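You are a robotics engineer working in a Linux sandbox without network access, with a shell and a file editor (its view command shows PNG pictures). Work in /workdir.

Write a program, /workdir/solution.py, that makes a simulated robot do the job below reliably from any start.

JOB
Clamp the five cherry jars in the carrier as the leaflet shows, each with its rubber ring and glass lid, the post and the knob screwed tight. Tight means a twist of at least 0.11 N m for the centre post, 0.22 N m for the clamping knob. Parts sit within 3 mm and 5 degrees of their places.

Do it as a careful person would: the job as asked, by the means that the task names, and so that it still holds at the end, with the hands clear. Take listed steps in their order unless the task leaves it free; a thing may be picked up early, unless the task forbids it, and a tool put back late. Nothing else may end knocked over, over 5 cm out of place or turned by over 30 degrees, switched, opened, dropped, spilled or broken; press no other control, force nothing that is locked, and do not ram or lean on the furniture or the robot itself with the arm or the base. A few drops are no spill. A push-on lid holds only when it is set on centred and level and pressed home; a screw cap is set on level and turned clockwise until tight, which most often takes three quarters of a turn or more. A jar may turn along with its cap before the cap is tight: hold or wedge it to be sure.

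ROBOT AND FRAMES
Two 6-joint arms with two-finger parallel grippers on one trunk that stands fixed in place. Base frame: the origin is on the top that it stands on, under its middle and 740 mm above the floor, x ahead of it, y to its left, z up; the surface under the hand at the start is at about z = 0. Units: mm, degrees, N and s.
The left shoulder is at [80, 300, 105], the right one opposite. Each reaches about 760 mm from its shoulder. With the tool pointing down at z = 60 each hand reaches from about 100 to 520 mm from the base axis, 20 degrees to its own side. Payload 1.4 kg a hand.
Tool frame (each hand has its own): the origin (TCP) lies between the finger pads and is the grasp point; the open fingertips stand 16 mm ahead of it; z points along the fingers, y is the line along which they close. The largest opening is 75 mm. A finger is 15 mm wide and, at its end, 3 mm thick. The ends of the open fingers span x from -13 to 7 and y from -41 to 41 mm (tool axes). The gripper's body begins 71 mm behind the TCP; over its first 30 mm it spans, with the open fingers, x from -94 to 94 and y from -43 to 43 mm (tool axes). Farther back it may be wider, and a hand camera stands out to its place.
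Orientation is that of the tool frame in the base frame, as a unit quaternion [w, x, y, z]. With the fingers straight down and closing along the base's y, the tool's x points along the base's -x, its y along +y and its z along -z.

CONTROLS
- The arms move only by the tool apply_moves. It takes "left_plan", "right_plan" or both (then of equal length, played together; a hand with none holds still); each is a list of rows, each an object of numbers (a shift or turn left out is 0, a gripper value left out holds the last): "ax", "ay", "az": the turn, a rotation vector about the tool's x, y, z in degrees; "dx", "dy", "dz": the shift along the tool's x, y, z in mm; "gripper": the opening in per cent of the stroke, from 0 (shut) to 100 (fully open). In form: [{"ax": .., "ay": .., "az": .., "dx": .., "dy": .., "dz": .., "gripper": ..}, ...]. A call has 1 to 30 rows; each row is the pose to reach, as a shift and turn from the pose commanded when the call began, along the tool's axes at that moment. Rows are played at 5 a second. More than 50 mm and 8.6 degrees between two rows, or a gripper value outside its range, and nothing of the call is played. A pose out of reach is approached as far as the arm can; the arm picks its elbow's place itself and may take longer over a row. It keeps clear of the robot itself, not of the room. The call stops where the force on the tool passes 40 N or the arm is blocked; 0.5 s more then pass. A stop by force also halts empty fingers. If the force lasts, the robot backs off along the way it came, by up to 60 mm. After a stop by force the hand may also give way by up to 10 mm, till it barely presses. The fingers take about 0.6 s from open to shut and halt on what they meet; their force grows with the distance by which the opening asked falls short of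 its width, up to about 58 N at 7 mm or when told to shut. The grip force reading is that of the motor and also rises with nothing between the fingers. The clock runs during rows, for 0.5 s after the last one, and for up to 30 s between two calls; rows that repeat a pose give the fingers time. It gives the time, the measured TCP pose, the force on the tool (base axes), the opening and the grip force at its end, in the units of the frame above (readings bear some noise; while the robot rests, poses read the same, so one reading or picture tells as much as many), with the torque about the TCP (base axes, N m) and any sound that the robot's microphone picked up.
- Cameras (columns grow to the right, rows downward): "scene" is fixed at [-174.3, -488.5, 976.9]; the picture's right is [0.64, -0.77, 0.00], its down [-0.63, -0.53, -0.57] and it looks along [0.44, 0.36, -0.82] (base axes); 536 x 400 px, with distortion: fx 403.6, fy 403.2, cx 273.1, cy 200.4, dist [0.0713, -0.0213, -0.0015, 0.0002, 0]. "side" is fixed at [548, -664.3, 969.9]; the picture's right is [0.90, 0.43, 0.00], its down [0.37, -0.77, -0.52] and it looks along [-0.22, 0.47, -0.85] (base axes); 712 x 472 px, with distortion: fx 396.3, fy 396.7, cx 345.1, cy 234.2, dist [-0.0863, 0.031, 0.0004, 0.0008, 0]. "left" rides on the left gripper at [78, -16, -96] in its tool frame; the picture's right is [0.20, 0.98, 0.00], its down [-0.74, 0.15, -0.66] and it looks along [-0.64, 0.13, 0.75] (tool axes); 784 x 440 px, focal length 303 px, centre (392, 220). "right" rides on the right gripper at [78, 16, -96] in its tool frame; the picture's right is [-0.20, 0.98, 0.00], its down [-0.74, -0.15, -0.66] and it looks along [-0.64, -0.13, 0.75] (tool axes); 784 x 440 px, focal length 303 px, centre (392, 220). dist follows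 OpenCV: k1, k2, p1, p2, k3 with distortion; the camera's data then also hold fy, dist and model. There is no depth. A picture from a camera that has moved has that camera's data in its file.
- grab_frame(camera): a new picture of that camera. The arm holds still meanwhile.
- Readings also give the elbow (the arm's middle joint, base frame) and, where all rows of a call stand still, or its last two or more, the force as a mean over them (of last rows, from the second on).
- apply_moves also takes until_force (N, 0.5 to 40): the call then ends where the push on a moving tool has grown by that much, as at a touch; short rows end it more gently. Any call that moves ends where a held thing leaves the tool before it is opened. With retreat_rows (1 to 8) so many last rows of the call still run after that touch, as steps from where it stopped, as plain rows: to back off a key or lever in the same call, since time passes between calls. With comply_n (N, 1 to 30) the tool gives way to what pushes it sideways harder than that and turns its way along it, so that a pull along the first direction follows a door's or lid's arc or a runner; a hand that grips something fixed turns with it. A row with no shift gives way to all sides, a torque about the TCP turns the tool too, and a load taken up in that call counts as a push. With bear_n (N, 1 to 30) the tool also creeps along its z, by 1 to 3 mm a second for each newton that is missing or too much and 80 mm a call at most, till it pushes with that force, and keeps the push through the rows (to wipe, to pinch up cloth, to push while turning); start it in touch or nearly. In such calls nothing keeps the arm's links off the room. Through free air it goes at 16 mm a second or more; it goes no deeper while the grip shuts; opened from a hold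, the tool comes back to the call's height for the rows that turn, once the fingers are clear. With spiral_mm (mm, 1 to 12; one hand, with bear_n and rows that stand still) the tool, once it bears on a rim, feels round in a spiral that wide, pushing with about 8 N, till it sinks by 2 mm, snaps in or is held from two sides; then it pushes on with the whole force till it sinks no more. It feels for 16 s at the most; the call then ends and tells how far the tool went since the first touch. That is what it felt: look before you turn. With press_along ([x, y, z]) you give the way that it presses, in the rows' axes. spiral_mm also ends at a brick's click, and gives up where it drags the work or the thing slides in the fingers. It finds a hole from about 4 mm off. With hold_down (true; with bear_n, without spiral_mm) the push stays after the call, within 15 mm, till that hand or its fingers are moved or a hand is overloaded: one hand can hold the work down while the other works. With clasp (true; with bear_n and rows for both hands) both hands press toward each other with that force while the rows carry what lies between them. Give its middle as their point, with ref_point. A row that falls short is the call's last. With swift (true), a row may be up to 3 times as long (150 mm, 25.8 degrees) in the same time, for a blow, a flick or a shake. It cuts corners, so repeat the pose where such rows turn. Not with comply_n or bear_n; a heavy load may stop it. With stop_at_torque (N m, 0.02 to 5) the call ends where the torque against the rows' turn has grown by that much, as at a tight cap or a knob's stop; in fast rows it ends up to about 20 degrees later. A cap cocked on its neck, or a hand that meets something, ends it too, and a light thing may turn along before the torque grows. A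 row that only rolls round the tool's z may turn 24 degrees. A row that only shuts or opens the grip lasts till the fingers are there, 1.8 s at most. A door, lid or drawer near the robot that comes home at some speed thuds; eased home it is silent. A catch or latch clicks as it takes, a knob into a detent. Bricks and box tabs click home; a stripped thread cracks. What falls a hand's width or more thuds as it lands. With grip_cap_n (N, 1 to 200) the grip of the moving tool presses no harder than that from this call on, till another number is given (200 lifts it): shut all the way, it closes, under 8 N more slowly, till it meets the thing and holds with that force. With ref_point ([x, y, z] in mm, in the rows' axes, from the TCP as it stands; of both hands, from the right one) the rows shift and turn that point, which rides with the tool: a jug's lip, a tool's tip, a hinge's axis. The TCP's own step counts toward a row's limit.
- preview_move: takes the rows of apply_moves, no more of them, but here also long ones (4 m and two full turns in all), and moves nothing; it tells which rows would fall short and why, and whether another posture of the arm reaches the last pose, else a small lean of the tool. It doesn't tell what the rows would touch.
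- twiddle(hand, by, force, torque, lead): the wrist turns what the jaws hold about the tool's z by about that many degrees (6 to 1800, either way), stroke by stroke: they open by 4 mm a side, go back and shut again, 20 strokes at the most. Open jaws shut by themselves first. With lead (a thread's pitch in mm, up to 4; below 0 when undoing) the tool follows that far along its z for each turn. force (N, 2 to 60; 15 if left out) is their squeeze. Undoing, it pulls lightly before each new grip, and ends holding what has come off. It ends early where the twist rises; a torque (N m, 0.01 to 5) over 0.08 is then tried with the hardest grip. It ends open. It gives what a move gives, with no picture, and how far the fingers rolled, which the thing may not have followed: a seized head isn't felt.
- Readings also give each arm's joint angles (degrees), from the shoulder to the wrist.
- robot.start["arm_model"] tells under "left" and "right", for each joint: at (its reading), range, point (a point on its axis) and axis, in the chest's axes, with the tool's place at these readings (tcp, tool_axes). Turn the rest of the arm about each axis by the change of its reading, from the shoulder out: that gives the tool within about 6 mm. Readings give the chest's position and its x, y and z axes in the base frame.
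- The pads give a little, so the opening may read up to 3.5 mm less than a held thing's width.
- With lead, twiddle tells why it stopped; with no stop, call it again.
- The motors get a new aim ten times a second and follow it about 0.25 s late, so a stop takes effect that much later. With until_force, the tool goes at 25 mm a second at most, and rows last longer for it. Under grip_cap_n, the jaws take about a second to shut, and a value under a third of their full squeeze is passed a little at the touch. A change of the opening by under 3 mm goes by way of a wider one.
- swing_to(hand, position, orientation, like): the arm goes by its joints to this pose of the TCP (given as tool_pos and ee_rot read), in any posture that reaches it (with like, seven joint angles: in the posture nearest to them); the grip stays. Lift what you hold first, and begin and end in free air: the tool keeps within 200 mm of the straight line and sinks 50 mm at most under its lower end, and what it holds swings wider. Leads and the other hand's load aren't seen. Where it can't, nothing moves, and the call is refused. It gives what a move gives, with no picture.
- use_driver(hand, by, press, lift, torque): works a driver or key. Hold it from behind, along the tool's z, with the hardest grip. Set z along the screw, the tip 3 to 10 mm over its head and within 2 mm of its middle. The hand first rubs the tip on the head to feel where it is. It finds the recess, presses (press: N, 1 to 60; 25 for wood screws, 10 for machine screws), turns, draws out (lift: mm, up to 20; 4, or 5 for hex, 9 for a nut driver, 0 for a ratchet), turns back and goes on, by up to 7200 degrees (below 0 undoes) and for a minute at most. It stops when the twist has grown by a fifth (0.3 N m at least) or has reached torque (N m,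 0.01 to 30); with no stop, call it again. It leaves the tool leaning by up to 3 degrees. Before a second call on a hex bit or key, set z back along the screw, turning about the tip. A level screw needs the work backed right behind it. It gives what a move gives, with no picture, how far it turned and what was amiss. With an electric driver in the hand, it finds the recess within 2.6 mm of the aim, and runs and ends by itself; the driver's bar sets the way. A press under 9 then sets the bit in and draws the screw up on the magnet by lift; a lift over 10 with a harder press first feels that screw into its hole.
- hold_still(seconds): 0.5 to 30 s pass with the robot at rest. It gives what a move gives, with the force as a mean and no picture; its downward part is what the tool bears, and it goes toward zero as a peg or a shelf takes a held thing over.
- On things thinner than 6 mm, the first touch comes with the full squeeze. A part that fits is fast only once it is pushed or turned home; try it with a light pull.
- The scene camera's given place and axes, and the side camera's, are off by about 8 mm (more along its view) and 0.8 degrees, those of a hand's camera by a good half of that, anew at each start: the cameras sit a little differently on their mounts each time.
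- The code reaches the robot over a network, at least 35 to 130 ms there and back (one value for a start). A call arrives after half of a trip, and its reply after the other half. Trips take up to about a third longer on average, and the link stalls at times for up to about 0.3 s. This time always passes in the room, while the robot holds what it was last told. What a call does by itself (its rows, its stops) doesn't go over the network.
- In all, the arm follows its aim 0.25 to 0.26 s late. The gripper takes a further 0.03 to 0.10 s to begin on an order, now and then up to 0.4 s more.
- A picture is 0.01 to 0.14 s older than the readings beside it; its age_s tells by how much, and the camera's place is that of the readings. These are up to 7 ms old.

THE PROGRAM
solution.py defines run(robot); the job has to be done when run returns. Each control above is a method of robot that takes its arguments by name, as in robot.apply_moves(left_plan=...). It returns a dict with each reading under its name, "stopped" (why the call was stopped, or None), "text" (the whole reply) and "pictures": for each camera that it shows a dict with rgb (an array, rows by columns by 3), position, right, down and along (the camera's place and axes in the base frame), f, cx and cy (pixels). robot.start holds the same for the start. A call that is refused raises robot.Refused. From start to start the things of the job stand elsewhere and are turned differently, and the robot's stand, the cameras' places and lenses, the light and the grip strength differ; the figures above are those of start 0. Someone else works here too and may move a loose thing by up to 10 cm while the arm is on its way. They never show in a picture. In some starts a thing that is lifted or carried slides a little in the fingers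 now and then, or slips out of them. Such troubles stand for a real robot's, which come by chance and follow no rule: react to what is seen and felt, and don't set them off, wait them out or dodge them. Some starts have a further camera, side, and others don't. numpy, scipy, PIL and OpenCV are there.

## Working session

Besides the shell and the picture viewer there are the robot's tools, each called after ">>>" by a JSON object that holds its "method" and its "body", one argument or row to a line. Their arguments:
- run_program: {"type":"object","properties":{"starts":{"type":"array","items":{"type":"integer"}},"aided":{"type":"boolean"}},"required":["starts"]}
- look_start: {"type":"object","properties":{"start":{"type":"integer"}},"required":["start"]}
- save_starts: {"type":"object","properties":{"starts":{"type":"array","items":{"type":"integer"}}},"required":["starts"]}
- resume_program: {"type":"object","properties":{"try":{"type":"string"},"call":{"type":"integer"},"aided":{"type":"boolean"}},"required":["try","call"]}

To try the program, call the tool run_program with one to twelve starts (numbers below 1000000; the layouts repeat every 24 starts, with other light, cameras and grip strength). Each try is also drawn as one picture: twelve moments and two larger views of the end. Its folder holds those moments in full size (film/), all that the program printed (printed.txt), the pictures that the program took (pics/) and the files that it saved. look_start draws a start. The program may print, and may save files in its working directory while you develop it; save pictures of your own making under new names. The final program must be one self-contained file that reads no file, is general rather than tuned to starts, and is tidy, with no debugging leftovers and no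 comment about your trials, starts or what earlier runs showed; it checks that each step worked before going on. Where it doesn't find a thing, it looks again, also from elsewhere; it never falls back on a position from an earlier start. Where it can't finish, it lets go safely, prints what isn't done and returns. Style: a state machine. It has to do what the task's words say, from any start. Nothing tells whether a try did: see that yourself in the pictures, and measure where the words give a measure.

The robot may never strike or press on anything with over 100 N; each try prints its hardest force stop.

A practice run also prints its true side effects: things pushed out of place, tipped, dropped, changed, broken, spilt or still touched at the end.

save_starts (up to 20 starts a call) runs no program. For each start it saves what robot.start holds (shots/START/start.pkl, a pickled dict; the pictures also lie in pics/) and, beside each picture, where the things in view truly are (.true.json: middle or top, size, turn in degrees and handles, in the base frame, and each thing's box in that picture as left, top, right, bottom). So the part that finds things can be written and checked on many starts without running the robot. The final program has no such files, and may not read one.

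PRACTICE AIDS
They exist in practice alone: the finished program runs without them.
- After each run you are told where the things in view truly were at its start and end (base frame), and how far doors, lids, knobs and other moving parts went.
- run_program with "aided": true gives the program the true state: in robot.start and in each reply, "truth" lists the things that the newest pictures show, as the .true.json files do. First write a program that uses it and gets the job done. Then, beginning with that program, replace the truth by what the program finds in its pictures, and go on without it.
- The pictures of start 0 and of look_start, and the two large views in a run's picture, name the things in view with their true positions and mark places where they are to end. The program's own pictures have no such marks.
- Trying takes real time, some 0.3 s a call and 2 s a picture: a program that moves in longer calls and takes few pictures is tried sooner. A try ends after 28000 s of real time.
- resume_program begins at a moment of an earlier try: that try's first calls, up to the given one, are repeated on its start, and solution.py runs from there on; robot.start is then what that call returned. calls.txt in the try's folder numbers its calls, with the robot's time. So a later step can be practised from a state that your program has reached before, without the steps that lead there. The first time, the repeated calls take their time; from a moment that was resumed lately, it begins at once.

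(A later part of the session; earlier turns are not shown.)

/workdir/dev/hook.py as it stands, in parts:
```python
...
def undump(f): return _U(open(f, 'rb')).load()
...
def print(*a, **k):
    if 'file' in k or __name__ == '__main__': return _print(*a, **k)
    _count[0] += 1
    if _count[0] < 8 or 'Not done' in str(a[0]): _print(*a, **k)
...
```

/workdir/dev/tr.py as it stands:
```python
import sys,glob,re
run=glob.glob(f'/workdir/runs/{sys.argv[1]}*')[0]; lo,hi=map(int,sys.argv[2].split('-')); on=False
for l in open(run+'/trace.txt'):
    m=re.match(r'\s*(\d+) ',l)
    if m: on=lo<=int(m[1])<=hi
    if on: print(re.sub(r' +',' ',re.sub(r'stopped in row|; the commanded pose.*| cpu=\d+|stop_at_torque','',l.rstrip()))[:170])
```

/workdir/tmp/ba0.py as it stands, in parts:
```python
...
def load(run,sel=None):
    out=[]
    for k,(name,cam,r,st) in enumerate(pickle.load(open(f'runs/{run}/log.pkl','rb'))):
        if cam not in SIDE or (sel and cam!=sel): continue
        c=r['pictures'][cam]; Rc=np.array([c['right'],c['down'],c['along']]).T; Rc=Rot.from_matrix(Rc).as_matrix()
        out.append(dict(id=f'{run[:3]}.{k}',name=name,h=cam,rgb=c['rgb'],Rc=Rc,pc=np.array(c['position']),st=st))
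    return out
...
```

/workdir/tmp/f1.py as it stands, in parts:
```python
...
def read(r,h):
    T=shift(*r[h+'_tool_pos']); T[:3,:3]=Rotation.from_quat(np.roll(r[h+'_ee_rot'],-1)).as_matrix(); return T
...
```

View /workdir/tmp/a.png

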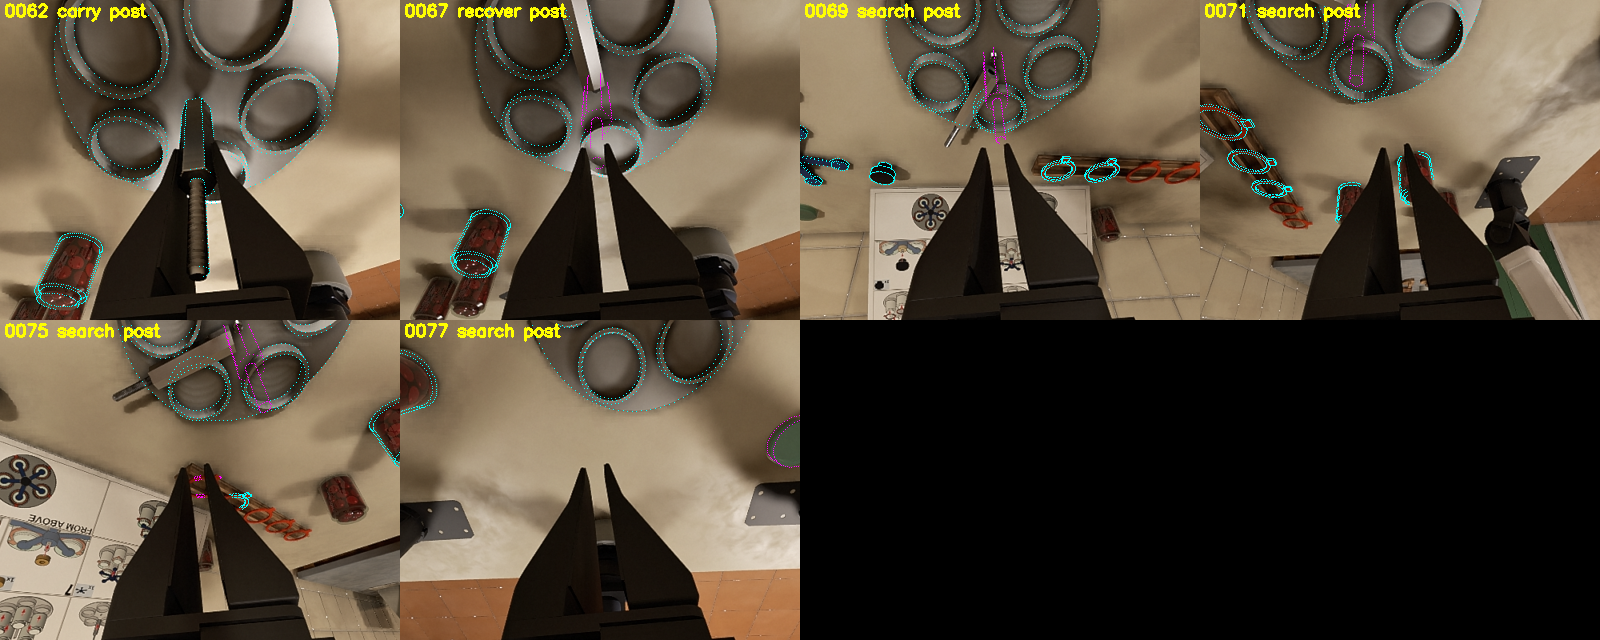

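```bash
cd /workdir && python dev/show.py 025_start53 702,704,706,723,727,729r 0.68 "(0,0,784,440)"; cp tmp/a.png tmp/b.png; python dev/tr.py 025_start68 160-200;  python dev/tr.py 025_start68 495-560
```

```text
['0702', '0704', '0706', '0723', '0727', '0729']
 160 LOOK seen hand[-0.5 -0.6 20.6 0.1 -0.1 0.0] rrjjjj
 161 5r hand[-0.3 0.2 1.0 -0.1 -0.1 0.1] F[-0 0 0] Tz 0.01 gap 74.8/0
 162 LOOK seen hand[-0.3 0.3 0.8 0.1 -0.1 0.1] rjjjj
 163 2r hand[-0.1 0.1 0.3 0.0 0.1 -0.0] F[0 -0 0] Tz 0.00 gap 55.2/37
 164 5r rel[122.7 -158.9 15.2] tilt 0.1 yaw -135 F[1 1 -3] Tz -0.02 gap 55.2/37
 165 LOOK seen rel[122.5 -159.3 15.1] tilt 0.4 yaw -135 rrjjjj inhand[0.1 0.0 0.2 0.0 -0.3 -0.0]
165 CARRY jar t=364
 166 8r rel[25.4 -61.6 78.0] tilt 0.2 yaw -154 F[-1 0 -1] Tz -0.04 gap 14.0/0 STOP 8 (left hand): the held thing left the tool
TROUBLE 8 (left hand): the held thing left the tool
166 RECOVER jar t=368
 167 2r rel[25.3 -61.5 78.0] tilt 0.2 yaw -154 F[-1 0 0] Tz 0.01 gap 24.0/0
 168 5r rel[25.3 -61.6 -7.9] tilt 0.0 yaw -154 F[-1 0 -2] Tz -0.03 gap 24.0/0
 169 LOOK seen rel[55.5 -120.4 -7.9] tilt 0.0 yaw -154 crrrrrjjj
169 CHOOSE t=370
169 APPROACH jar left at [362 419 0] pitch 0 -> [213 181 8] t=370
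 170 6r hand[-31.0 -80.8 87.4 -0.3 -0.1 -15.1] F[-0 -0 0] Tz 0.01 gap 75.2/0
 171 LOOK seen hand[-30.7 -80.6 87.0 -0.3 -0.1 -15.1] rrrrjjj
 172 5r hand[-0.5 1.6 62.8 -0.2 0.4 0.1] F[-2 -2 -0] Tz -0.01 gap 75.2/0
 173 LOOK seen hand[-0.8 1.1 62.7 -0.0 0.3 0.0] rrrjjj
173 GRASP jar t=377
 174 8r hand[1.4 -0.0 19.6 0.2 -0.1 0.1] F[2 2 0] Tz 0.03 gap 75.2/0
 175 LOOK seen hand[1.3 1.1 19.2 0.2 -0.0 0.1] rrrjjj
 176 5r hand[0.1 -0.0 1.3 0.2 -0.0 0.1] F[0 0 2] Tz 0.00 gap 75.2/0
 177 LOOK seen hand[-0.0 0.3 1.4 0.3 -0.1 0.2] rrrjjj
 178 3r hand[-0.2 -0.4 -1.0 -0.3 0.1 0.1] F[-0 -0 0] Tz 0.00 gap 75.2/0
 179 2r hand[0.2 -1.1 -1.6 -0.3 0.3 -0.0] F[-2 -2 0] Tz 0.01 gap 55.2/33
 180 5r rel[63.5 -272.9 15.7] tilt 0.2 yaw -135 F[0 0 -3] Tz 0.03 gap 55.2/33
 181 LOOK seen rel[64.1 -273.0 14.9] tilt 0.5 yaw -135 rrrjjjj inhand[-1.3 0.1 -1.7 0.4 -0.6 -0.0]
181 CARRY jar t=388
 182 14r rel[-13.5 -60.4 87.4] tilt 0.6 yaw -172 F[1 -0 -2] Tz -0.02 gap 55.2/33
 183 LOOK seen rel[-13.4 -60.4 87.3] tilt 0.6 yaw -172 crrrrjj inhand[-1.4 0.1 -1.7 0.4 -0.5 -0.0]
 184 6r rel[-0.5 0.1 39.0] tilt 0.1 yaw -180 F[-0 0 -3] Tz 0.01 gap 55.2/33
 185 LOOK seen rel[-0.4 -0.4 39.1] tilt 0.2 yaw -180 crrrjjP inhand[-1.4 0.1 -1.7 0.3 -0.5 -0.0]
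 186 6r rel[-0.7 -0.8 20.3] tilt 0.3 yaw -180 F[0 -0 -2] Tz -0.01 gap 55.2/33
 187 LOOK seen rel[-0.8 -0.6 20.0] tilt 0.2 yaw -180 crrrjjP inhand[-1.4 0.1 -1.7 0.3 -0.5 -0.0]
187 SEAT jar t=399
 188 4r rel[1.4 0.2 15.9] tilt 0.2 yaw 180 F[0 -0 -2] Tz 0.03 gap 55.2/33
 189 3r rel[0.1 -0.3 15.5] tilt 0.2 yaw -180 F[-0 -0 -2] Tz 0.00 gap 55.2/34
 190 4r rel[-0.2 -0.2 11.2] tilt 0.3 yaw 180 F[1 0 -2] Tz -0.02 gap 55.2/33
 191 4r rel[-0.7 -0.2 6.9] tilt 0.4 yaw -180 F[1 -0 -2] Tz 0.01 gap 55.2/33
 192 4r rel[-0.3 0.2 3.5] tilt 0.4 yaw -180 F[-0 -0 -1] Tz 0.00 gap 55.2/33
 193 4r rel[-1.0 -0.1 0.6] tilt 0.4 yaw -180 F[1 -1 7] Tz -0.02 gap 55.2/33
 194 LOOK seen rel[-0.8 -0.0 1.0] tilt 0.3 yaw -180 crrjjP inhand[-1.3 0.1 -1.7 0.3 -0.5 -0.0]
 195 3r rel[-1.1 0.1 1.3] tilt 0.4 yaw -180 F[-1 0 -1] Tz 0.01 gap 55.2/33
195 RELEASE jar t=411
 196 2r rel[-1.6 0.1 1.4] tilt 0.5 yaw -180 F[0 -1 0] Tz 0.02 gap 66.4/0
 197 8r rel[0.0 0.0 0.0] tilt 0.0 yaw 0 F[-0 1 -0] Tz 0.01 gap 66.4/0
197 CHECK jar t=414
 198 LOOK seen rel[-0.7 -0.0 0.5] tilt 0.0 yaw -0 crrrjjP
OFFSET True [0.7 0.5 0.0 0.0] [213 181 46]y36t0
198 CHOOSE t=414
198 APPROACH jar left at [345 327 0] pitch 0 -> [325 124 8] t=414
 199 9r hand[-43.2 -59.2 93.9 -0.9 1.0 42.1] F[-1 -1 -1] Tz 0.02 gap 75.2/0
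 200 LOOK seen hand[-43.4 -59.9 93.9 -0.9 1.0 41.9] rrrrrjjj
 495 LOOK seen rel[-0.2 0.2 0.2] tilt 0.1 yaw 0 cllskRwrRJJJJJP
OFFSET True [0.3 0.2 0.1 0.0] [291 197 76]y62t0
495 CHOOSE t=1010
495 APPROACH ring left at [465 483 16] pitch 0 -> [270 70 75] t=1010
 496 10r hand[-19.9 -89.8 63.2 -3.9 0.5 8.4] F[-0 -1 0] Tz 0.00 gap 19.6/0
 497 LOOK seen STRAYED-ring hand[-26.3 -88.2 64.2 -3.9 0.5 6.6] ckwrrJ
 498 5r hand[3.0 -2.3 40.0 0.3 -0.1 -0.2] F[-3 -2 0] Tz -0.01 gap 19.6/0
 499 LOOK seen hand[1.3 -2.3 40.1 0.4 -0.3 0.1] wrr
499 GRASP ring t=1018
 500 6r hand[-0.0 0.1 11.0 0.4 -0.1 -0.1] F[-0 -1 1] Tz -0.01 gap 19.6/0
 501 LOOK seen hand[-0.6 -1.0 10.8 0.3 -0.1 -0.1] rr
 502 4r hand[0.2 0.8 0.2 0.1 0.4 -0.4] F[2 1 6] Tz -0.02 gap 19.6/0
 503 LOOK seen hand[0.0 1.0 0.6 0.2 0.3 -0.3] rr
 504 2r hand[0.3 1.4 0.7 0.4 -0.0 -0.5] F[2 2 5] Tz 0.01 gap 5.2/14
 505 5r rel[-378.8 263.2 -41.4] tilt 0.3 yaw -100 F[-1 -1 -1] Tz 0.01 gap 5.2/13
 506 LOOK seen rel[-380.6 264.0 -41.7] tilt 0.5 yaw -97 rr inhand[-1.0 -0.5 0.7 -0.3 -0.8 -3.4]
506 CARRY ring t=1027
 507 20r rel[-50.2 70.0 69.0] tilt 12.0 yaw -15 F[-1 -0 -1] Tz 0.00 gap 0.0/42 STOP 20 (left hand): the held thing left the tool
TROUBLE 20 (left hand): the held thing left the tool
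507 RECOVER ring t=1032
 508 2r rel[-50.3 70.4 69.5] tilt 12.1 yaw -15 F[0 0 0] Tz -0.02 gap 10.0/0
 509 8r rel[-50.3 70.4 -74.5] tilt 0.0 yaw -15 F[-2 1 -2] Tz 0.03 gap 10.0/0
 510 LOOK UNSEEN rel[-50.4 70.3 -74.5] tilt 0.0 yaw -15 csRwRJJlP
510 CHOOSE t=1036
510 APPROACH ring left at [469 563 16] pitch 0 -> [270 70 75] t=1036
 511 12r hand[9.0 -83.7 70.5 -0.1 -2.1 14.7] F[-4 -0 -0] Tz 0.00 gap 19.2/0
 512 LOOK seen hand[8.1 -82.0 70.9 0.1 -2.1 14.8] r
 513 5r hand[0.4 -0.7 41.3 -0.1 -0.1 -0.1] F[1 2 2] Tz 0.02 gap 19.2/0
 514 LOOK seen hand[-0.4 0.5 41.3 -0.1 -0.3 -0.5] r
514 GRASP ring t=1043
 515 6r hand[-0.1 -0.4 7.8 0.0 0.1 -0.1] F[-3 -1 -1] Tz 0.02 gap 19.2/0
 516 LOOK seen hand[-0.5 0.8 7.9 -0.0 -0.1 -0.3] r
 517 4r hand[-0.7 -1.2 0.3 -0.1 0.1 -0.2] F[1 1 3] Tz -0.02 gap 19.2/0
 518 LOOK seen hand[-1.2 -0.4 0.3 -0.0 0.0 -0.3] r
 519 2r hand[-0.1 -0.2 0.5 0.3 -0.1 -0.3] F[0 0 2] Tz -0.01 gap 5.6/7
 520 5r rel[-456.9 275.0 -38.3] tilt 0.2 yaw -101 F[-4 -2 -2] Tz -0.03 gap 5.6/7
 521 LOOK seen rel[-456.6 274.5 -38.3] tilt 0.8 yaw -99 r inhand[-0.5 -0.6 0.7 -0.2 -0.8 -2.2]
521 CARRY ring t=1051
 522 21r rel[-44.4 72.3 68.1] tilt 11.4 yaw -14 F[2 -1 1] Tz -0.05 gap 5.6/7
 523 LOOK seen rel[-44.7 71.4 68.7] tilt 11.4 yaw -16 csRwRrJJJlP inhand[0.8 -0.6 0.7 -0.2 -0.7 0.6]
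 524 6r rel[-0.4 1.1 40.9] tilt 8.1 yaw -0 F[1 -0 0] Tz -0.01 gap 5.6/7
 525 LOOK seen rel[0.1 0.3 41.5] tilt 8.0 yaw 2 cskRwRrRJJJP inhand[-0.1 -0.6 0.6 -0.2 -0.6 -1.4]
 526 6r rel[-0.7 1.1 22.8] tilt 8.0 yaw 0 F[0 0 0] Tz 0.02 gap 5.6/6
 527 LOOK seen rel[-0.7 1.1 22.9] tilt 8.0 yaw 0 cskRwRrRJJJP inhand[-0.0 -0.7 0.5 -0.2 -0.5 -1.4]
527 HOOK ring t=1063
 528 5r rel[0.1 -0.3 10.7] tilt 7.9 yaw -0 F[0 0 1] Tz 0.05 gap 5.6/7
 529 LOOK seen rel[-0.6 0.3 10.8] tilt 7.8 yaw 0 cskRwRrRJJJP inhand[0.0 -0.7 0.5 -0.2 -0.5 -1.4]
 530 3r rel[-0.7 -0.5 7.5] tilt 8.1 yaw -0 F[1 -1 -0] Tz 0.03 gap 5.6/7
 531 4r rel[0.3 1.2 7.3] tilt 8.0 yaw -0 F[-1 2 -1] Tz -0.01 gap 5.6/7
531 RELEASE ring t=1069
 532 2r rel[1.5 1.3 8.1] tilt 8.2 yaw -0 F[-1 0 -2] Tz 0.00 gap 15.2/0
 533 5r rel[0.0 0.0 0.0] tilt 0.0 yaw -0 F[-0 1 -2] Tz -0.03 gap 15.2/0
533 CHECK ring t=1072
 534 LOOK seen rel[1.1 0.5 -0.1] tilt 0.1 yaw 0 cskRwRrRJJJJP
OFFSET True [1.2 -0.1 0.1 0.1] [271 64 76]y-80t0
534 CHOOSE t=1072
534 SEARCH ring t=1072
 535 12r F[2 -1 0] Tz 0.06 gap 15.2/0
 536 LOOK UNSEEN skwRRJJJP
536 CHOOSE t=1076
536 SEARCH ring t=1076
 537 19r F[0 0 1] Tz -0.03 gap 15.2/0
 538 LOOK UNSEEN cRRRJJJP
538 CHOOSE t=1081
538 SEARCH ring t=1081
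 539 30r F[0 0 1] Tz -0.01 gap 15.2/0
 540 1r F[-0 0 -0] Tz 0.03 gap 15.2/0
 541 LOOK UNSEEN lllskwRRJP
541 CHOOSE t=1089
541 SEARCH ring t=1089
 542 13r F[-0 1 -1] Tz -0.05 gap 15.2/0
 543 LOOK UNSEEN swRJl
543 CHOOSE t=1092
543 SEARCH ring t=1092
 544 28r F[1 -3 1] Tz -0.02 gap 15.2/0
 545 LOOK UNSEEN clllRRRJJJlP
545 CHOOSE t=1099
545 SEARCH ring t=1099
 546 22r F[-2 3 -1] Tz 0.00 gap 15.2/0
 547 LOOK UNSEEN lskwsll
547 CHOOSE t=1104
547 SEARCH ring t=1104
 548 16r F[0 -0 -3] Tz 0.00 gap 15.2/0
 549 23r F[-2 -4 -2] Tz 0.03 gap 28.8/0
 550 LOOK seen RrRJJJP
550 CHOOSE t=1114
 551 23r rel[-65.9 -1.3 -74.6] tilt 0.0 yaw 144 F[-0 0 2] Tz -0.01 gap 28.8/0
551 APPROACH ring left at [397 172 16] pitch 10 -> [324 124 74] t=1120
 552 11r hand[18.3 79.4 92.1 1.4 -12.9 -0.3] F[-3 -0 -1] Tz -0.05 gap 19.2/0
 553 LOOK UNSEEN hand[18.3 79.4 92.1 1.4 -12.9 -0.3]
 554 5r hand[1.3 2.1 41.6 0.0 -0.2 -0.1] F[1 -1 0] Tz -0.05 gap 19.2/0
 555 LOOK UNSEEN hand[1.2 1.0 40.8 -0.0 -0.1 -0.3] RJ
555 CHOOSE t=1125
555 SEARCH ring t=1125
 556 30r F[1 2 0] Tz 0.03 gap 19.2/0
 557 LOOK UNSEEN cskRwRRJJ
557 CHOOSE t=1132
557 SEARCH ring t=1132
 558 28r F[-0 -0 -1] Tz -0.01 gap 19.2/0
 559 13r F[1 0 1] Tz -0.01 gap 28.8/0
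 560 LOOK UNSEEN cllskRwRRRJJJJslP
560 CHOOSE t=1142
560 SEARCH ring t=1142
```

View /workdir/tmp/b.png

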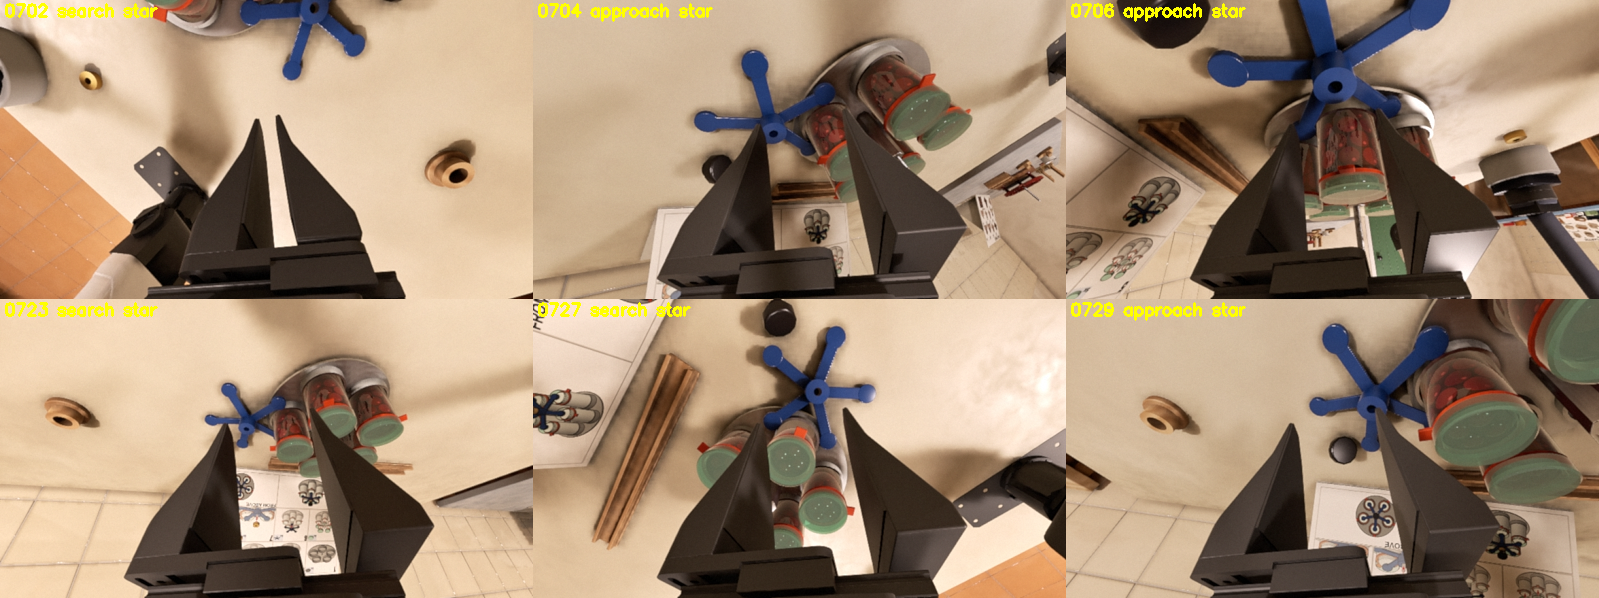

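```bash
cd /workdir && cat src/b_solids.py src/d_picture.py
```

```text
# ---------------------------------------------------------------- solids

class Tube:
    """Upright cylinder, with or without a bore."""

    def __init__(self, radius, bottom, top, bore=0., at=(0., 0.), step=2.5):
        self.radius, self.bottom, self.top, self.bore, self.step = radius, bottom, top, bore, step
        self.at = np.array([at[0], at[1], 0.])

    def hit(self, eye, rays):
        """Multiple of each ray at which it meets the solid; inf for a miss."""
        eye = eye - self.at
        down = np.where(np.abs(rays[:, 2]) < 1e-9, 1e-9, rays[:, 2])
        low, high = (self.bottom - eye[2]) / down, (self.top - eye[2]) / down
        flat = (rays[:, :2] ** 2).sum(1) + 1e-12
        mid = -(rays[:, :2] @ eye[:2]) / flat
        offset = mid ** 2 - eye[:2] @ eye[:2] / flat
        half = np.sqrt(np.maximum(offset + self.radius ** 2 / flat, 0))
        enter = np.maximum(np.minimum(low, high), mid - half)
        leave = np.minimum(np.maximum(low, high), mid + half)
        half = np.sqrt(np.maximum(offset + self.bore ** 2 / flat, 0))
        enter = np.where(np.abs(enter - mid) < half, mid + half, enter)
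        return np.where((enter < leave) & (enter > 0), enter, np.inf)

    def edges(self, eye):
        """Points and tangents of the rims and of the sides as seen from eye."""
        points, tangents = [], []
        for radius in (self.radius, self.bore):
            count = max(int(2 * np.pi * radius / self.step), 20) if radius else 0
            x, y = polar(1, np.linspace(1, 361, count, endpoint=False))
            for z in (self.bottom, self.top):
                points.append(np.c_[radius * x, radius * y, np.full(count, z)])
                tangents.append(np.c_[-y, x, 0 * x])
        eye = eye - self.at
        half = np.degrees(np.arccos(min(self.radius / (norm(eye[:2]) + 1e-9), 1)))
        for angle in (bearing(eye) - half, bearing(eye) + half):
            foot = polar(self.radius, angle)
            side = segment([*foot, self.bottom], [*foot, self.top], self.step)
            points.append(side[0])
            tangents.append(side[1])
        return np.vstack(points) + self.at, np.vstack(tangents)


class Glass(Tube):
    """A cylinder that has edges but hides nothing."""

    def hit(self, eye, rays):
        return np.full(len(rays), np.inf)


class Filling(Tube):
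    """A cylinder behind glass, of which only the silhouette shows."""


class Prism:
    """Upright prism on a convex, anticlockwise polygon."""

    def __init__(self, corners, bottom, top, step=2.5):
        corners = np.array(corners, float)
        sides = np.roll(corners, -1, 0) - corners
        self.normals = np.vstack([np.c_[sides[:, 1], -sides[:, 0], 0 * sides[:, 0]] / norm(sides)[:, None], UP, -UP])
        self.offsets = np.r_[(self.normals[:-2, :2] * corners).sum(1), top, -bottom]
        lines = [segment([*a, z0], [*b, z1], step) for a, side in zip(corners, sides)
                 for b, z0, z1 in ((a + side, bottom, bottom), (a + side, top, top), (a, bottom, top))]
        self.lines = tuple(np.vstack(part) for part in zip(*lines))

    def hit(self, eye, rays):
        slope = rays @ self.normals.T
        slope = np.where(np.abs(slope) < 1e-9, 1e-9, slope)
        cut = (self.offsets - self.normals @ eye) / slope
        enter, leave = np.where(slope < 0, cut, -np.inf).max(1), np.where(slope > 0, cut, np.inf).min(1)
        return np.where((enter < leave) & (enter > 0), enter, np.inf)

    def edges(self, eye):
        return self.lines


def segment(a, b, step):
    """Evenly spaced points between a and b, and their tangents."""
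    a, b = np.array(a, float), np.array(b, float)
    count = max(int(norm(b - a) / step), 1)
    return a + np.outer((np.arange(count) + .5) / count, b - a), np.tile((b - a) / norm(b - a), (count, 1))


def bar(start, end, width, angle=0.):
    """Corners of a rectangle that runs outward in the direction angle."""
    along, across = polar(1, angle), polar(width / 2, angle + 90)
    return [start * along - across, end * along - across, end * along + across, start * along + across]


def first_hit(solids, eye, rays):
    return np.min([solid.hit(eye, rays) for solid in solids], 0)


# ---------------------------------------------------------------- pictures and outline fitting

FOCAL, CENTRE, SIZE = 303.2, np.array([391.5, 219.5]), np.array([784, 440])
MIRROR = np.diag([1., -1., 1., 1.])


def project(points):
    return points[..., :2] / np.maximum(points[..., 2:], 1) * FOCAL + CENTRE


def rays_of(pixels):
    return np.c_[(pixels - CENTRE) / FOCAL, np.ones(len(pixels))]


def sample(image, pixels):
    pixels = pixels.astype(np.float32)
    return cv2.remap(image, pixels[..., 0], pixels[..., 1], cv2.INTER_LINEAR)


def blurred(image, sigma):
    return cv2.GaussianBlur(image, (0, 0), sigma)


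def ramp(x, zero, one):
    return np.clip((x - zero) / (one - zero), 0, 1)


# How much a pixel looks like each kind, from its log redness, blueness and lightness against the table's.
COLOURS = {
    "ring": lambda red, blue, light: ramp(red, .25, .85) * ramp(blue, -.1, -.28),
    "jar": lambda red, blue, light: ramp(red, .04, .36) * ramp(light, -.15, -.6) * ramp(blue, -.24, -.13),
    "lid": lambda red, blue, light: ramp(red, -.01, -.27) * ramp(blue, .25, .08),
    "star": lambda red, blue, light: ramp(blue, .05, .68),
    "washer": lambda red, blue, light: ramp(blue, -.07, -.48) * ramp(red, .5, .35),
    "knob": lambda red, blue, light: ramp(light, -.5, -1.7) * ramp(np.abs(red), .45, .28) * ramp(blue, .4, .2),
    "stand": lambda red, blue, light: ramp(red, .03, .19) * ramp(red, .45, .3) * ramp(blue, 0, -.1) * ramp(blue, -.45, -.3),
}


class Picture:
    """A hand camera's picture, with the maps that outlines are matched against."""

    def __init__(self, rgb, table_tint=None):
        self.smooth = blurred(rgb.astype(np.float32), .7)
        log = np.log(self.smooth + 6)
        red, blue, light = log[..., 0] - log[..., 1], log[..., 2] - log[..., 1], log.mean(2)
        bright = light > np.percentile(light, 40)
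        self.tint = np.array([np.median(red[bright]), np.median(blue[bright])])
        tint = self.tint if table_tint is None else table_tint.astype(np.float32)
        self.colour = red - tint[0], blue - tint[1], light - np.median(light[bright])
        self.hidden = np.zeros(light.shape, bool)
        root = blurred(np.log(self.smooth + 40), .6)
        gx, gy = cv2.Scharr(root, -1, 1, 0) / 32, cv2.Scharr(root, -1, 0, 1) / 32
        energy = (gx ** 2 + gy ** 2).mean(2)
        floor = 5 * np.percentile(energy, 35) + 3e-5
        self.maps = {("edges", 0): np.dstack([(gx ** 2 - gy ** 2).mean(2), 2 * (gx * gy).mean(2)])
                     / (energy + floor)[..., None]}

    def map(self, kind, blur=0):
        """Likeness to a kind's colour, or for "edges" the doubled direction of the edges."""
        if (kind, blur) not in self.maps:
            self.maps[kind, blur] = blurred(self.map(kind), blur) if blur else COLOURS[kind](*self.colour)
        return self.maps[kind, blur]

    def shows(self, points):
        """Which points (camera frame) lie in the picture and beside the fingers."""
        pixels = project(points)
        inside = (points[:, 2] > 20) & (np.abs(pixels - CENTRE) < SIZE / 2 - 5).all(1)
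        column, row = np.clip(pixels, 0, SIZE - 1).astype(int).T
        return inside & ~self.hidden[row, column]


class Outline:
    """The visible edge points of a kind at pose T in the camera frame; others are (kind, pose) that may hide it."""

    def __init__(self, picture, kind, T, others=()):
        self.picture, self.kind, self.T = picture, kind, T
        solids, eye = SOLIDS[kind], inv(T)[:3, 3]
        edges = [solid.edges(eye) for solid in solids]
        points, tangents = (np.vstack(part) for part in zip(*edges))
        veiled = np.repeat([isinstance(solid, Filling) for solid in solids], [len(edge[0]) for edge in edges])
        index = np.flatnonzero(first_hit(solids, eye, points - eye) > 1 - .6 / norm(points - eye))
        whole = len(index)
        index = index[picture.shows(apply(T, points[index]))]
        for other, pose in others:
            rays = apply(T, points[index]) @ pose[:3, :3]
            index = index[first_hit(SOLIDS[other], inv(pose)[:3, 3], rays) > 1]
        self.share = len(index) / max(whole, 1)
        pixels = project(apply(T, points[index]))
        along = project(apply(T, points[index] + .1 * tangents[index])) - pixels
        normals = along[:, ::-1] * [1, -1] / (norm(along)[:, None] + 1e-9)
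        behind, ahead = (np.isfinite(first_hit(solids, eye, rays_of(pixels + k * normals) @ T[:3, :3])) for k in (-.4, .4))
        normals[ahead & ~behind] *= -1
        keep = (behind != ahead) | ~veiled[index]
        self.index, self.points, self.pixels, self.normals = index[keep], points[index[keep]], pixels[keep], normals[keep]
        self.coloured = (behind != ahead)[keep] & (kind in COLOURS)
        # From close by, the cherries look pale through a jar's thick foot.
        self.colourful = ramp(norm(eye), 210, 300) if kind == "jar" else 1

    def moved(self, steps, every=1):
        """Pixels of the points under each of several small steps (shift and turn in the thing's axes)."""
        points = self.points[::every]
        return project(apply(self.T, points + steps[:, None, :3] + np.cross(np.radians(steps[:, None, 3:]), points)))

    def edge_support(self, pixels, blur, every):
        normals = self.normals[::every]
        doubled = np.c_[normals[:, 0] ** 2 - normals[:, 1] ** 2, 2 * normals.prod(1)]
        return (sample(self.picture.map("edges", blur), pixels) * doubled).sum(2).mean(1)

    def support(self, pixels, blur, every=1):
        """How well the picture bears out the outline at these pixels: (edge, colour) between 0 and 1."""
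        normals, coloured = self.normals[::every], self.coloured[::every]
        edge = self.edge_support(pixels, blur, every)
        if not coloured.any():
            return edge, edge
        likeness, reach = self.picture.map(self.kind, blur), max(blur, 2.) * normals[coloured]
        pixels = pixels[:, coloured]
        return edge, (sample(likeness, pixels - reach) - sample(likeness, pixels + reach)).mean(1)

    def offsets(self, reach):
        """Distance along each normal to the picture's edge, and whether there is one."""
        steps = np.arange(-reach - 2, reach + 2.01, .5)
        line = self.pixels[:, None] + steps[:, None] * self.normals[:, None]
        along = (self.normals[:, ::-1] * [1, -1])[:, None]
        profile = sum(sample(self.picture.smooth, line + k * along) for k in (-1, 0, 1)) / 3
        slope = norm(profile[:, 2:] - profile[:, :-2])
        before, here, after = slope[:, 2:-4], slope[:, 3:-3], slope[:, 4:-2]
        merit = np.sqrt(here) * (here >= before) * (here >= after) * (here > 4) * np.exp(-.5 * (steps[4:-4] / reach) ** 2)
        if self.coloured.any():
            likeness = sample(self.picture.map(self.kind), line)
            fall = likeness[:, :-8] - likeness[:, 8:] + likeness[:, 2:-6] - likeness[:, 6:-2]
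            merit = np.where(self.coloured[:, None], merit * np.where(fall > .25, fall, 0), merit)
        best = np.arange(len(merit)), merit.argmax(1)
        bend = np.minimum(before[best] - 2 * here[best] + after[best], -1e-6)
        return steps[4:-4][best[1]] + .25 * np.clip((before[best] - after[best]) / bend, -2, 2), merit[best] > 0

    def jacobian(self):
        """Pixels that each point moves along its normal for a small step."""
        depth = apply(self.T, self.points)[:, 2:]
        push = np.c_[self.normals * FOCAL, -((self.pixels - CENTRE) * self.normals).sum(1)] / depth @ self.T[:3, :3]
        return np.c_[push, np.radians(np.cross(self.points, push))]


def root_of(covariance):
    values, vectors = np.linalg.eigh(covariance)
    return vectors * np.sqrt(np.maximum(values, 0))


def search(outline, root, seed):
    """Coarse to fine sampling for the best step; steps are root @ (standard normal draws).

    Seed 0 starts widely; any other starts narrowly, from the best of many draws.
    """
    rng = np.random.default_rng(seed)
    every = len(outline.points) // 120 + 1
    mean, spread = np.zeros(6), 1.3 * np.eye(6)
    if seed:
        draws = rng.normal(size=(3000, 6)) @ spread
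        edge = outline.edge_support(outline.moved(draws @ root.T, every), 1, every)
        mean, spread = draws[edge.argmax()], .08 * spread
    for _ in range(9):
        draws = mean + rng.normal(size=(300, 6)) @ spread.T
        pixels = outline.moved(draws @ root.T, every)
        scatter = np.sqrt(pixels.var(0).mean())
        if scatter < .6:
            break
        blur = int(2 ** np.clip(np.round(np.log2(scatter / 2.5)), 0, 3))
        edge, colour = outline.support(pixels, blur, every)
        elite = draws[np.argsort(.002 * norm(draws) ** 2 - edge - colour * outline.colourful)[:16]]
        mean = (elite[:4].mean(0) + elite.mean(0)) / 2
        spread = root_of(.8 * np.cov(elite.T) + .12 * spread @ spread.T)
    return root @ mean


class Fit:
    """Pose of a kind in a picture, from a guess T and its covariance in the thing's axes.

    step leads from T to the pose found; information and pull state what the picture alone says about the step.
    """

    EDGE_NOISE, COMMON_NOISE = .5, np.array([.2, .2, .3])

    def __init__(self, picture, kind, T, covariance, others=(), seed=0):
        self.edge = self.colour = self.surprise = self.agreement = 0.
        self.outline = Outline(picture, kind, T, others)
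        if not self.in_view:
            return
        root = root_of(covariance)
        self.step = search(self.outline, root, seed)
        for reach in (3., 2.5, 2., 1.5, 1.5):
            self.outline = Outline(picture, kind, T @ pose_of(self.step), others)
            if not self.in_view:
                return
            self.refine(root, reach)
        self.edge, self.colour = (score[0] for score in self.outline.support(self.outline.pixels[None], 0))
        self.colour = max(self.colour, .15 * (1 - self.outline.colourful))

    @property
    def quality(self):
        return min(self.edge, self.colour)

    @property
    def score(self):
        return self.edge + self.agreement - .01 * self.surprise ** 2 if self.in_view else 0.

    @property
    def in_view(self):
        return len(self.outline.points) > 20 and self.outline.share > .2

    @property
    def good(self):
        return self.edge > .45 and self.colour > .1 and self.agreement > .3 and self.surprise < 10 * self.agreement

    @property
    def absent(self):
        return self.outline.share > .6 and len(self.outline.points) > 20 and min(self.edge / .4, self.colour / .07) < 1

    def refine(self, root, reach):
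        """One robust Gauss-Newton step; a common shift and swell of the outline are allowed for."""
        outline = self.outline
        offsets, found = outline.offsets(reach)
        own = outline.jacobian()
        vague = VAGUE.get(outline.kind, 1)
        J = np.c_[own, np.c_[outline.normals, outline.coloured] * self.COMMON_NOISE * vague]
        wanted, miss = offsets + own @ self.step, offsets
        spacing = np.median(norm(np.diff(outline.pixels, axis=0)))
        for _ in range(3):
            weight = found * min(spacing / 5, 1) / (vague * self.EDGE_NOISE * (1 + (miss / (.6 * reach)) ** 2)) ** 2
            H, g = J.T @ (J * weight[:, None]), J.T @ (weight * wanted)
            common = np.linalg.inv(H[6:, 6:] + np.eye(3))
            self.information = H[:6, :6] - H[:6, 6:] @ common @ H[6:, :6]
            self.pull = g[:6] - H[:6, 6:] @ common @ g[6:]
            draw = np.linalg.solve(np.eye(6) + root.T @ self.information @ root, root.T @ self.pull)
            self.step = root @ draw
            miss = wanted - J @ np.r_[self.step, common @ (g[6:] - H[6:, :6] @ self.step)]
        self.surprise = norm(draw)
        self.agreement = np.mean(found & (np.abs(miss) < .7))


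# ---------------------------------------------------------------- the hand's own fingers in its camera

FINGER_RIM = np.array([[5.29, 24.3, -59.53], [6.79, 22.54, -48.18], [6.62, 7.36, -11.44], [6.45, 2.75, 15.26],
                       [6.94, -.05, 15.62], [-4.44, -.04, 15.76], [-17.15, 0., 1.76], [-40.16, 1.53, -23.67],
                       [-50.96, 2.27, -35.73]])
FINGER_ROOT = np.array([[7, 0, -72], [7, 25, -72], [-94, 0, -60], [-94, 25, -60], [-70, 0, -48]])
PALM = np.array([[x, y, z] for x in (-94, 9) for y in (-62, 62) for z in (-66, -90)])


def nominal_mount(hand):
    return CAMERA if hand == "right" else MIRROR @ CAMERA @ np.diag([-1., 1., 1., 1.])


def finger_mask(mount, gap):
    """The pixels that the hand covers in its own camera."""
    mask = np.zeros(SIZE[::-1], np.uint8)
    finger = np.vstack([FINGER_RIM, FINGER_ROOT]) + [0, gap / 2, 0]
    for part in (finger[2:8], finger[[0, 1, 2, 7, 8, 9, 10, 11, 12, 13]], PALM):
        for side in (1, -1):
            pixels = project(apply(inv(mount), part * [1, side, 1]))
            cv2.fillConvexPoly(mask, cv2.convexHull(np.round(pixels).astype(np.int32)), 1)
    return cv2.dilate(mask, np.ones((9, 9), np.uint8)) > 0


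def find_mount(hand, images, gap):
    """Where the camera truly sits on the hand, from the outline of the open fingers."""
    grey = np.mean([np.log(blurred(rgb.mean(2, np.float32), .7) + 20) for rgb in images], 0)
    rim = FINGER_RIM + [0, gap / 2, 0]
    lines = [segment(*(rim[i:i + 2] * [1, side, 1])[::side], 2.2) for side in (1, -1) for i in range(1, len(rim) - 1)]
    points, tangents = (np.vstack(part) for part in zip(*lines))

    def pixels(mounts, along=0.):
        return project(apply(inv(mounts), points + along * tangents))

    nominal = nominal_mount(hand)
    along = pixels(nominal, .01) - pixels(nominal)
    normals = along[:, ::-1] * [-1, 1] / norm(along)[:, None]
    mounts = shift(*np.reshape(np.meshgrid(*[np.arange(-16, 16.1, 1.5)] * 3), (3, -1))) @ nominal
    soft, at = blurred(grey, 1.5), pixels(mounts)
    contrast = (sample(soft, at + 3 * normals) - sample(soft, at - 3 * normals)).mean(1)
    error = difference(mounts[contrast.argmax()], nominal)
    prior = np.diag(1 / np.array([6, 6, 6, .35, .35, .35]) ** 2)
    for reach in (6, 4, 3, 2, 2, 2):
        at = pixels(nudged(nominal, error))
        steps = np.arange(-reach - 1, reach + 1.01, .25)
        profile = np.exp(sample(grey, at[:, None] + steps[:, None] * normals[:, None]))
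        slope = profile[:, 4:] - profile[:, :-4]
        peak = np.maximum(slope - .8 * slope.max(1, keepdims=True), 0) + 1e-9
        offsets = peak @ steps[2:-2] / peak.sum(1)
        J = np.stack([((pixels(nudged(nominal, error + .01 * d)) - at) * normals).sum(1) / .01 for d in np.eye(6)], 1)
        weight = (slope.max(1) > 12) / (.3 * (1 + (3 * offsets / reach) ** 2)) ** 2
        error += np.linalg.solve(J.T @ (J * weight[:, None]) + prior, J.T @ (weight * offsets) - prior @ error)
    return nudged(nominal, error)
```

```bash
cd /workdir && python dev/show.py 025_start68 510,523,534,538,545,550r 0.68 "(0,0,784,440)"; grep -E "^[0-9]+ (APPROACH|STRADDLE)|OFFSET|TROUBLE" runs/025_start68/trace.txt | cut -c1-130 | tail -32 | head -22
```

```text
['0510', '0523', '0534', '0538', '0545', '0550']
198 APPROACH jar left at [345 327 0] pitch 0 -> [325 124 8] t=414 cpu=75
OFFSET True [0.5 0.6 0.1 0.0] [324 124 46]y50t0
224 APPROACH jar left at [259 306 0] pitch 0 -> [290 194 8] t=454 cpu=87
OFFSET True [0.6 0.5 0.1 0.0] [289 193 46]y-100t0
252 APPROACH jar left at [374 621 -0] pitch 10 -> [269 70 8] t=494 cpu=96
TROUBLE there is no clear way
TROUBLE there is no clear way
281 APPROACH jar left at [310 460 0] pitch 0 -> [270 70 8] t=579 cpu=144
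OFFSET True [1.1 0.7 0.1 0.0] [270 70 46]y-52t0
311 APPROACH jar left at [647 486 -0] pitch 45 -> SPOT[310 460 0] t=645 cpu=165
337 APPROACH jar left at [311 462 0] pitch 0 -> [200 105 8] t=684 cpu=171
TROUBLE there is no clear way
TROUBLE there is no clear way
366 APPROACH jar left at [311 460 0] pitch 0 -> [200 105 8] t=755 cpu=203
TROUBLE there is no clear way
TROUBLE there is no clear way
395 APPROACH jar left at [310 460 0] pitch 0 -> [200 105 8] t=827 cpu=236
OFFSET True [0.6 0.7 0.1 0.0] [199 106 46]y144t0
423 APPROACH ring left at [454 244 16] pitch 0 -> [214 181 74] t=887 cpu=262
OFFSET True [0.7 0.0 0.2 0.2] [210 184 76]y135t0
447 APPROACH ring left at [458 324 16] pitch 0 -> [199 105 74] t=928 cpu=277
OFFSET True [1.0 -0.1 0.1 0.1] [195 104 76]y-153t0
```

View /workdir/tmp/a.png

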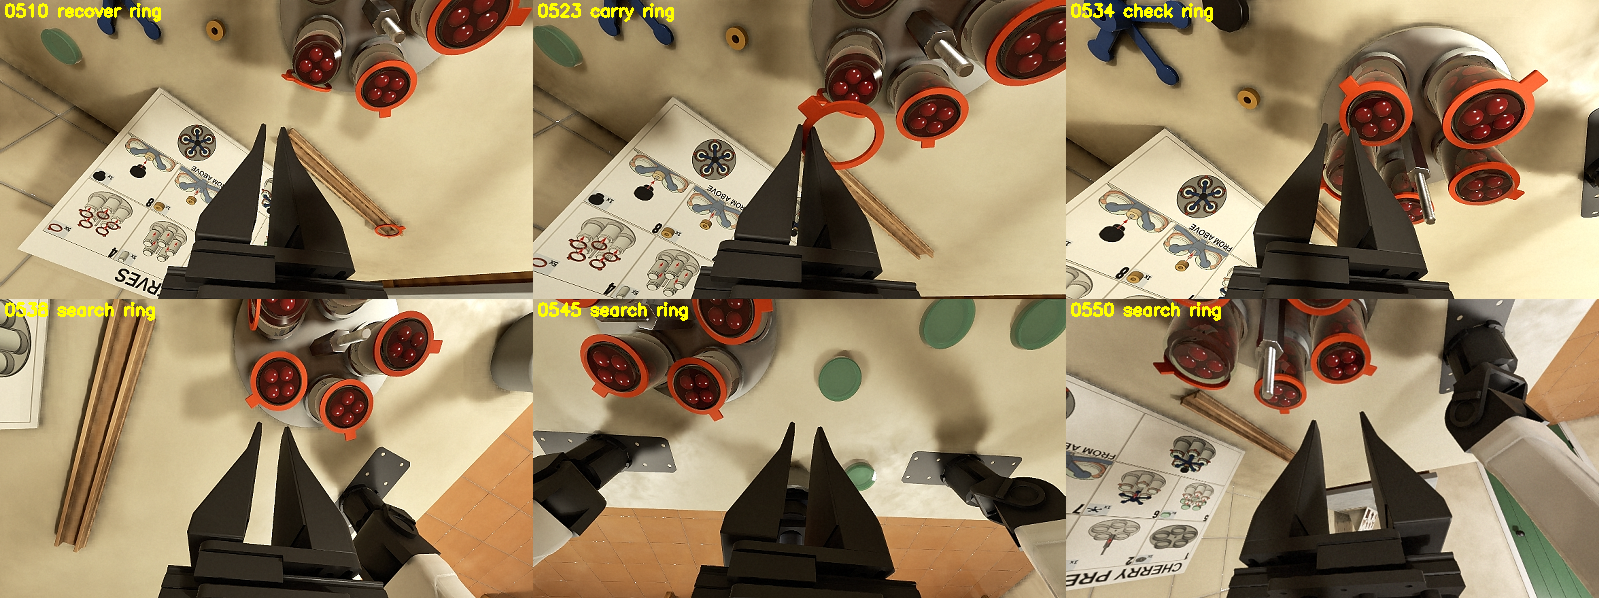

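```bash
cd /workdir && grep -E "^[0-9]+ (APPROACH|STRADDLE)|OFFSET|TROUBLE" runs/025_start50/trace.txt | cut -c1-110 | tail -8; cat > tmp/q2.py <<'E'
exec(open('dev/load.py').read())
import sys
for run in sys.argv[1:]:
    f=sorted(glob.glob(f'runs/{run}/ck*_choose.pkl'))[0]
    job,n,name=undump(f)
    print(run,[(t.kind,*np.round(t.at).astype(int).tolist(),round(t.credit,1)) for t in job.scene.things], np.round(job.scene.leaflet[:2,3]))
E
timeout 100 python tmp/q2.py 025_start50; ls runs/025_start50/pics | head -30; ls shots | head -50
```

```text
545 APPROACH lid right at [582 -585 -0] pitch 38 -> SPOT[290 -460 0] t=970 cpu=216
570 APPROACH lid right at [290 -460 0] pitch 8 -> [317 -119 76] t=1005 cpu=222
OFFSET True [1.2 -0.4 0.0 0.0] [316 -118 84]y83t0
595 APPROACH star right at [475 -422 0] pitch 16 -> [256 -143 89] t=1037 cpu=229
OFFSET True [0.9 1.0 0.2 0.0] 
TROUBLE there is no clear way
TROUBLE there is no clear way
TROUBLE there is no clear way
025_start50 [('carrier', 256, -144, 0, 4), ('ring', 509, -53, 16, 4), ('ring', 513, 27, 16, 4), ('lid', 429, -163, 0, 4), ('jar', 243, 21, 0, np.float32(3.5)), ('jar', 257, 165, 0, 4), ('ring', 516, 107, 16, 4), ('ring', 519, 187, 16, 4), ('ring', 523, 267, 16, np.float64(3.9)), ('jar', 371, 26, 0, np.float32(2.9)), ('jar', 128, 102, 0, np.float32(3.0)), ('jar', 221, 308, 0, np.float32(2.8)), ('lid', 262, -350, 0, 4), ('lid', 269, -546, 0, 4), ('lid', 583, -586, 0, 4), ('lid', 125, -465, 0, np.float32(2.7)), ('star', 475, -424, 0, 4), ('washer', 135, -350, 0, np.float32(1.1)), ('knob', 367, -407, 0, 4), ('stand', 418, -547, 0, 4)] [ 560. -152.]
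000_left.json
000_left.png
000_right.json
000_right.png
000_scene.json
000_scene.png
000_side.json
000_side.png
007_left.json
007_left.png
010_left.json
010_left.png
012_left.json
012_left.png
014_left.json
014_left.png
017_left.json
017_left.png
019_left.json
019_left.png
021_left.json
021_left.png
025_left.json
025_left.png
027_left.json
027_left.png
031_right.json
031_right.png
034_right.json
034_right.png
0
1
10
1003
11
12
123456
13
14
15
16
17
18
19
2
20
2020
21
22
23
24
3
30005
31337
4
400006
4242
49
5
555555
6
654321
7
74
777
8
88888
9
900001
98765
```

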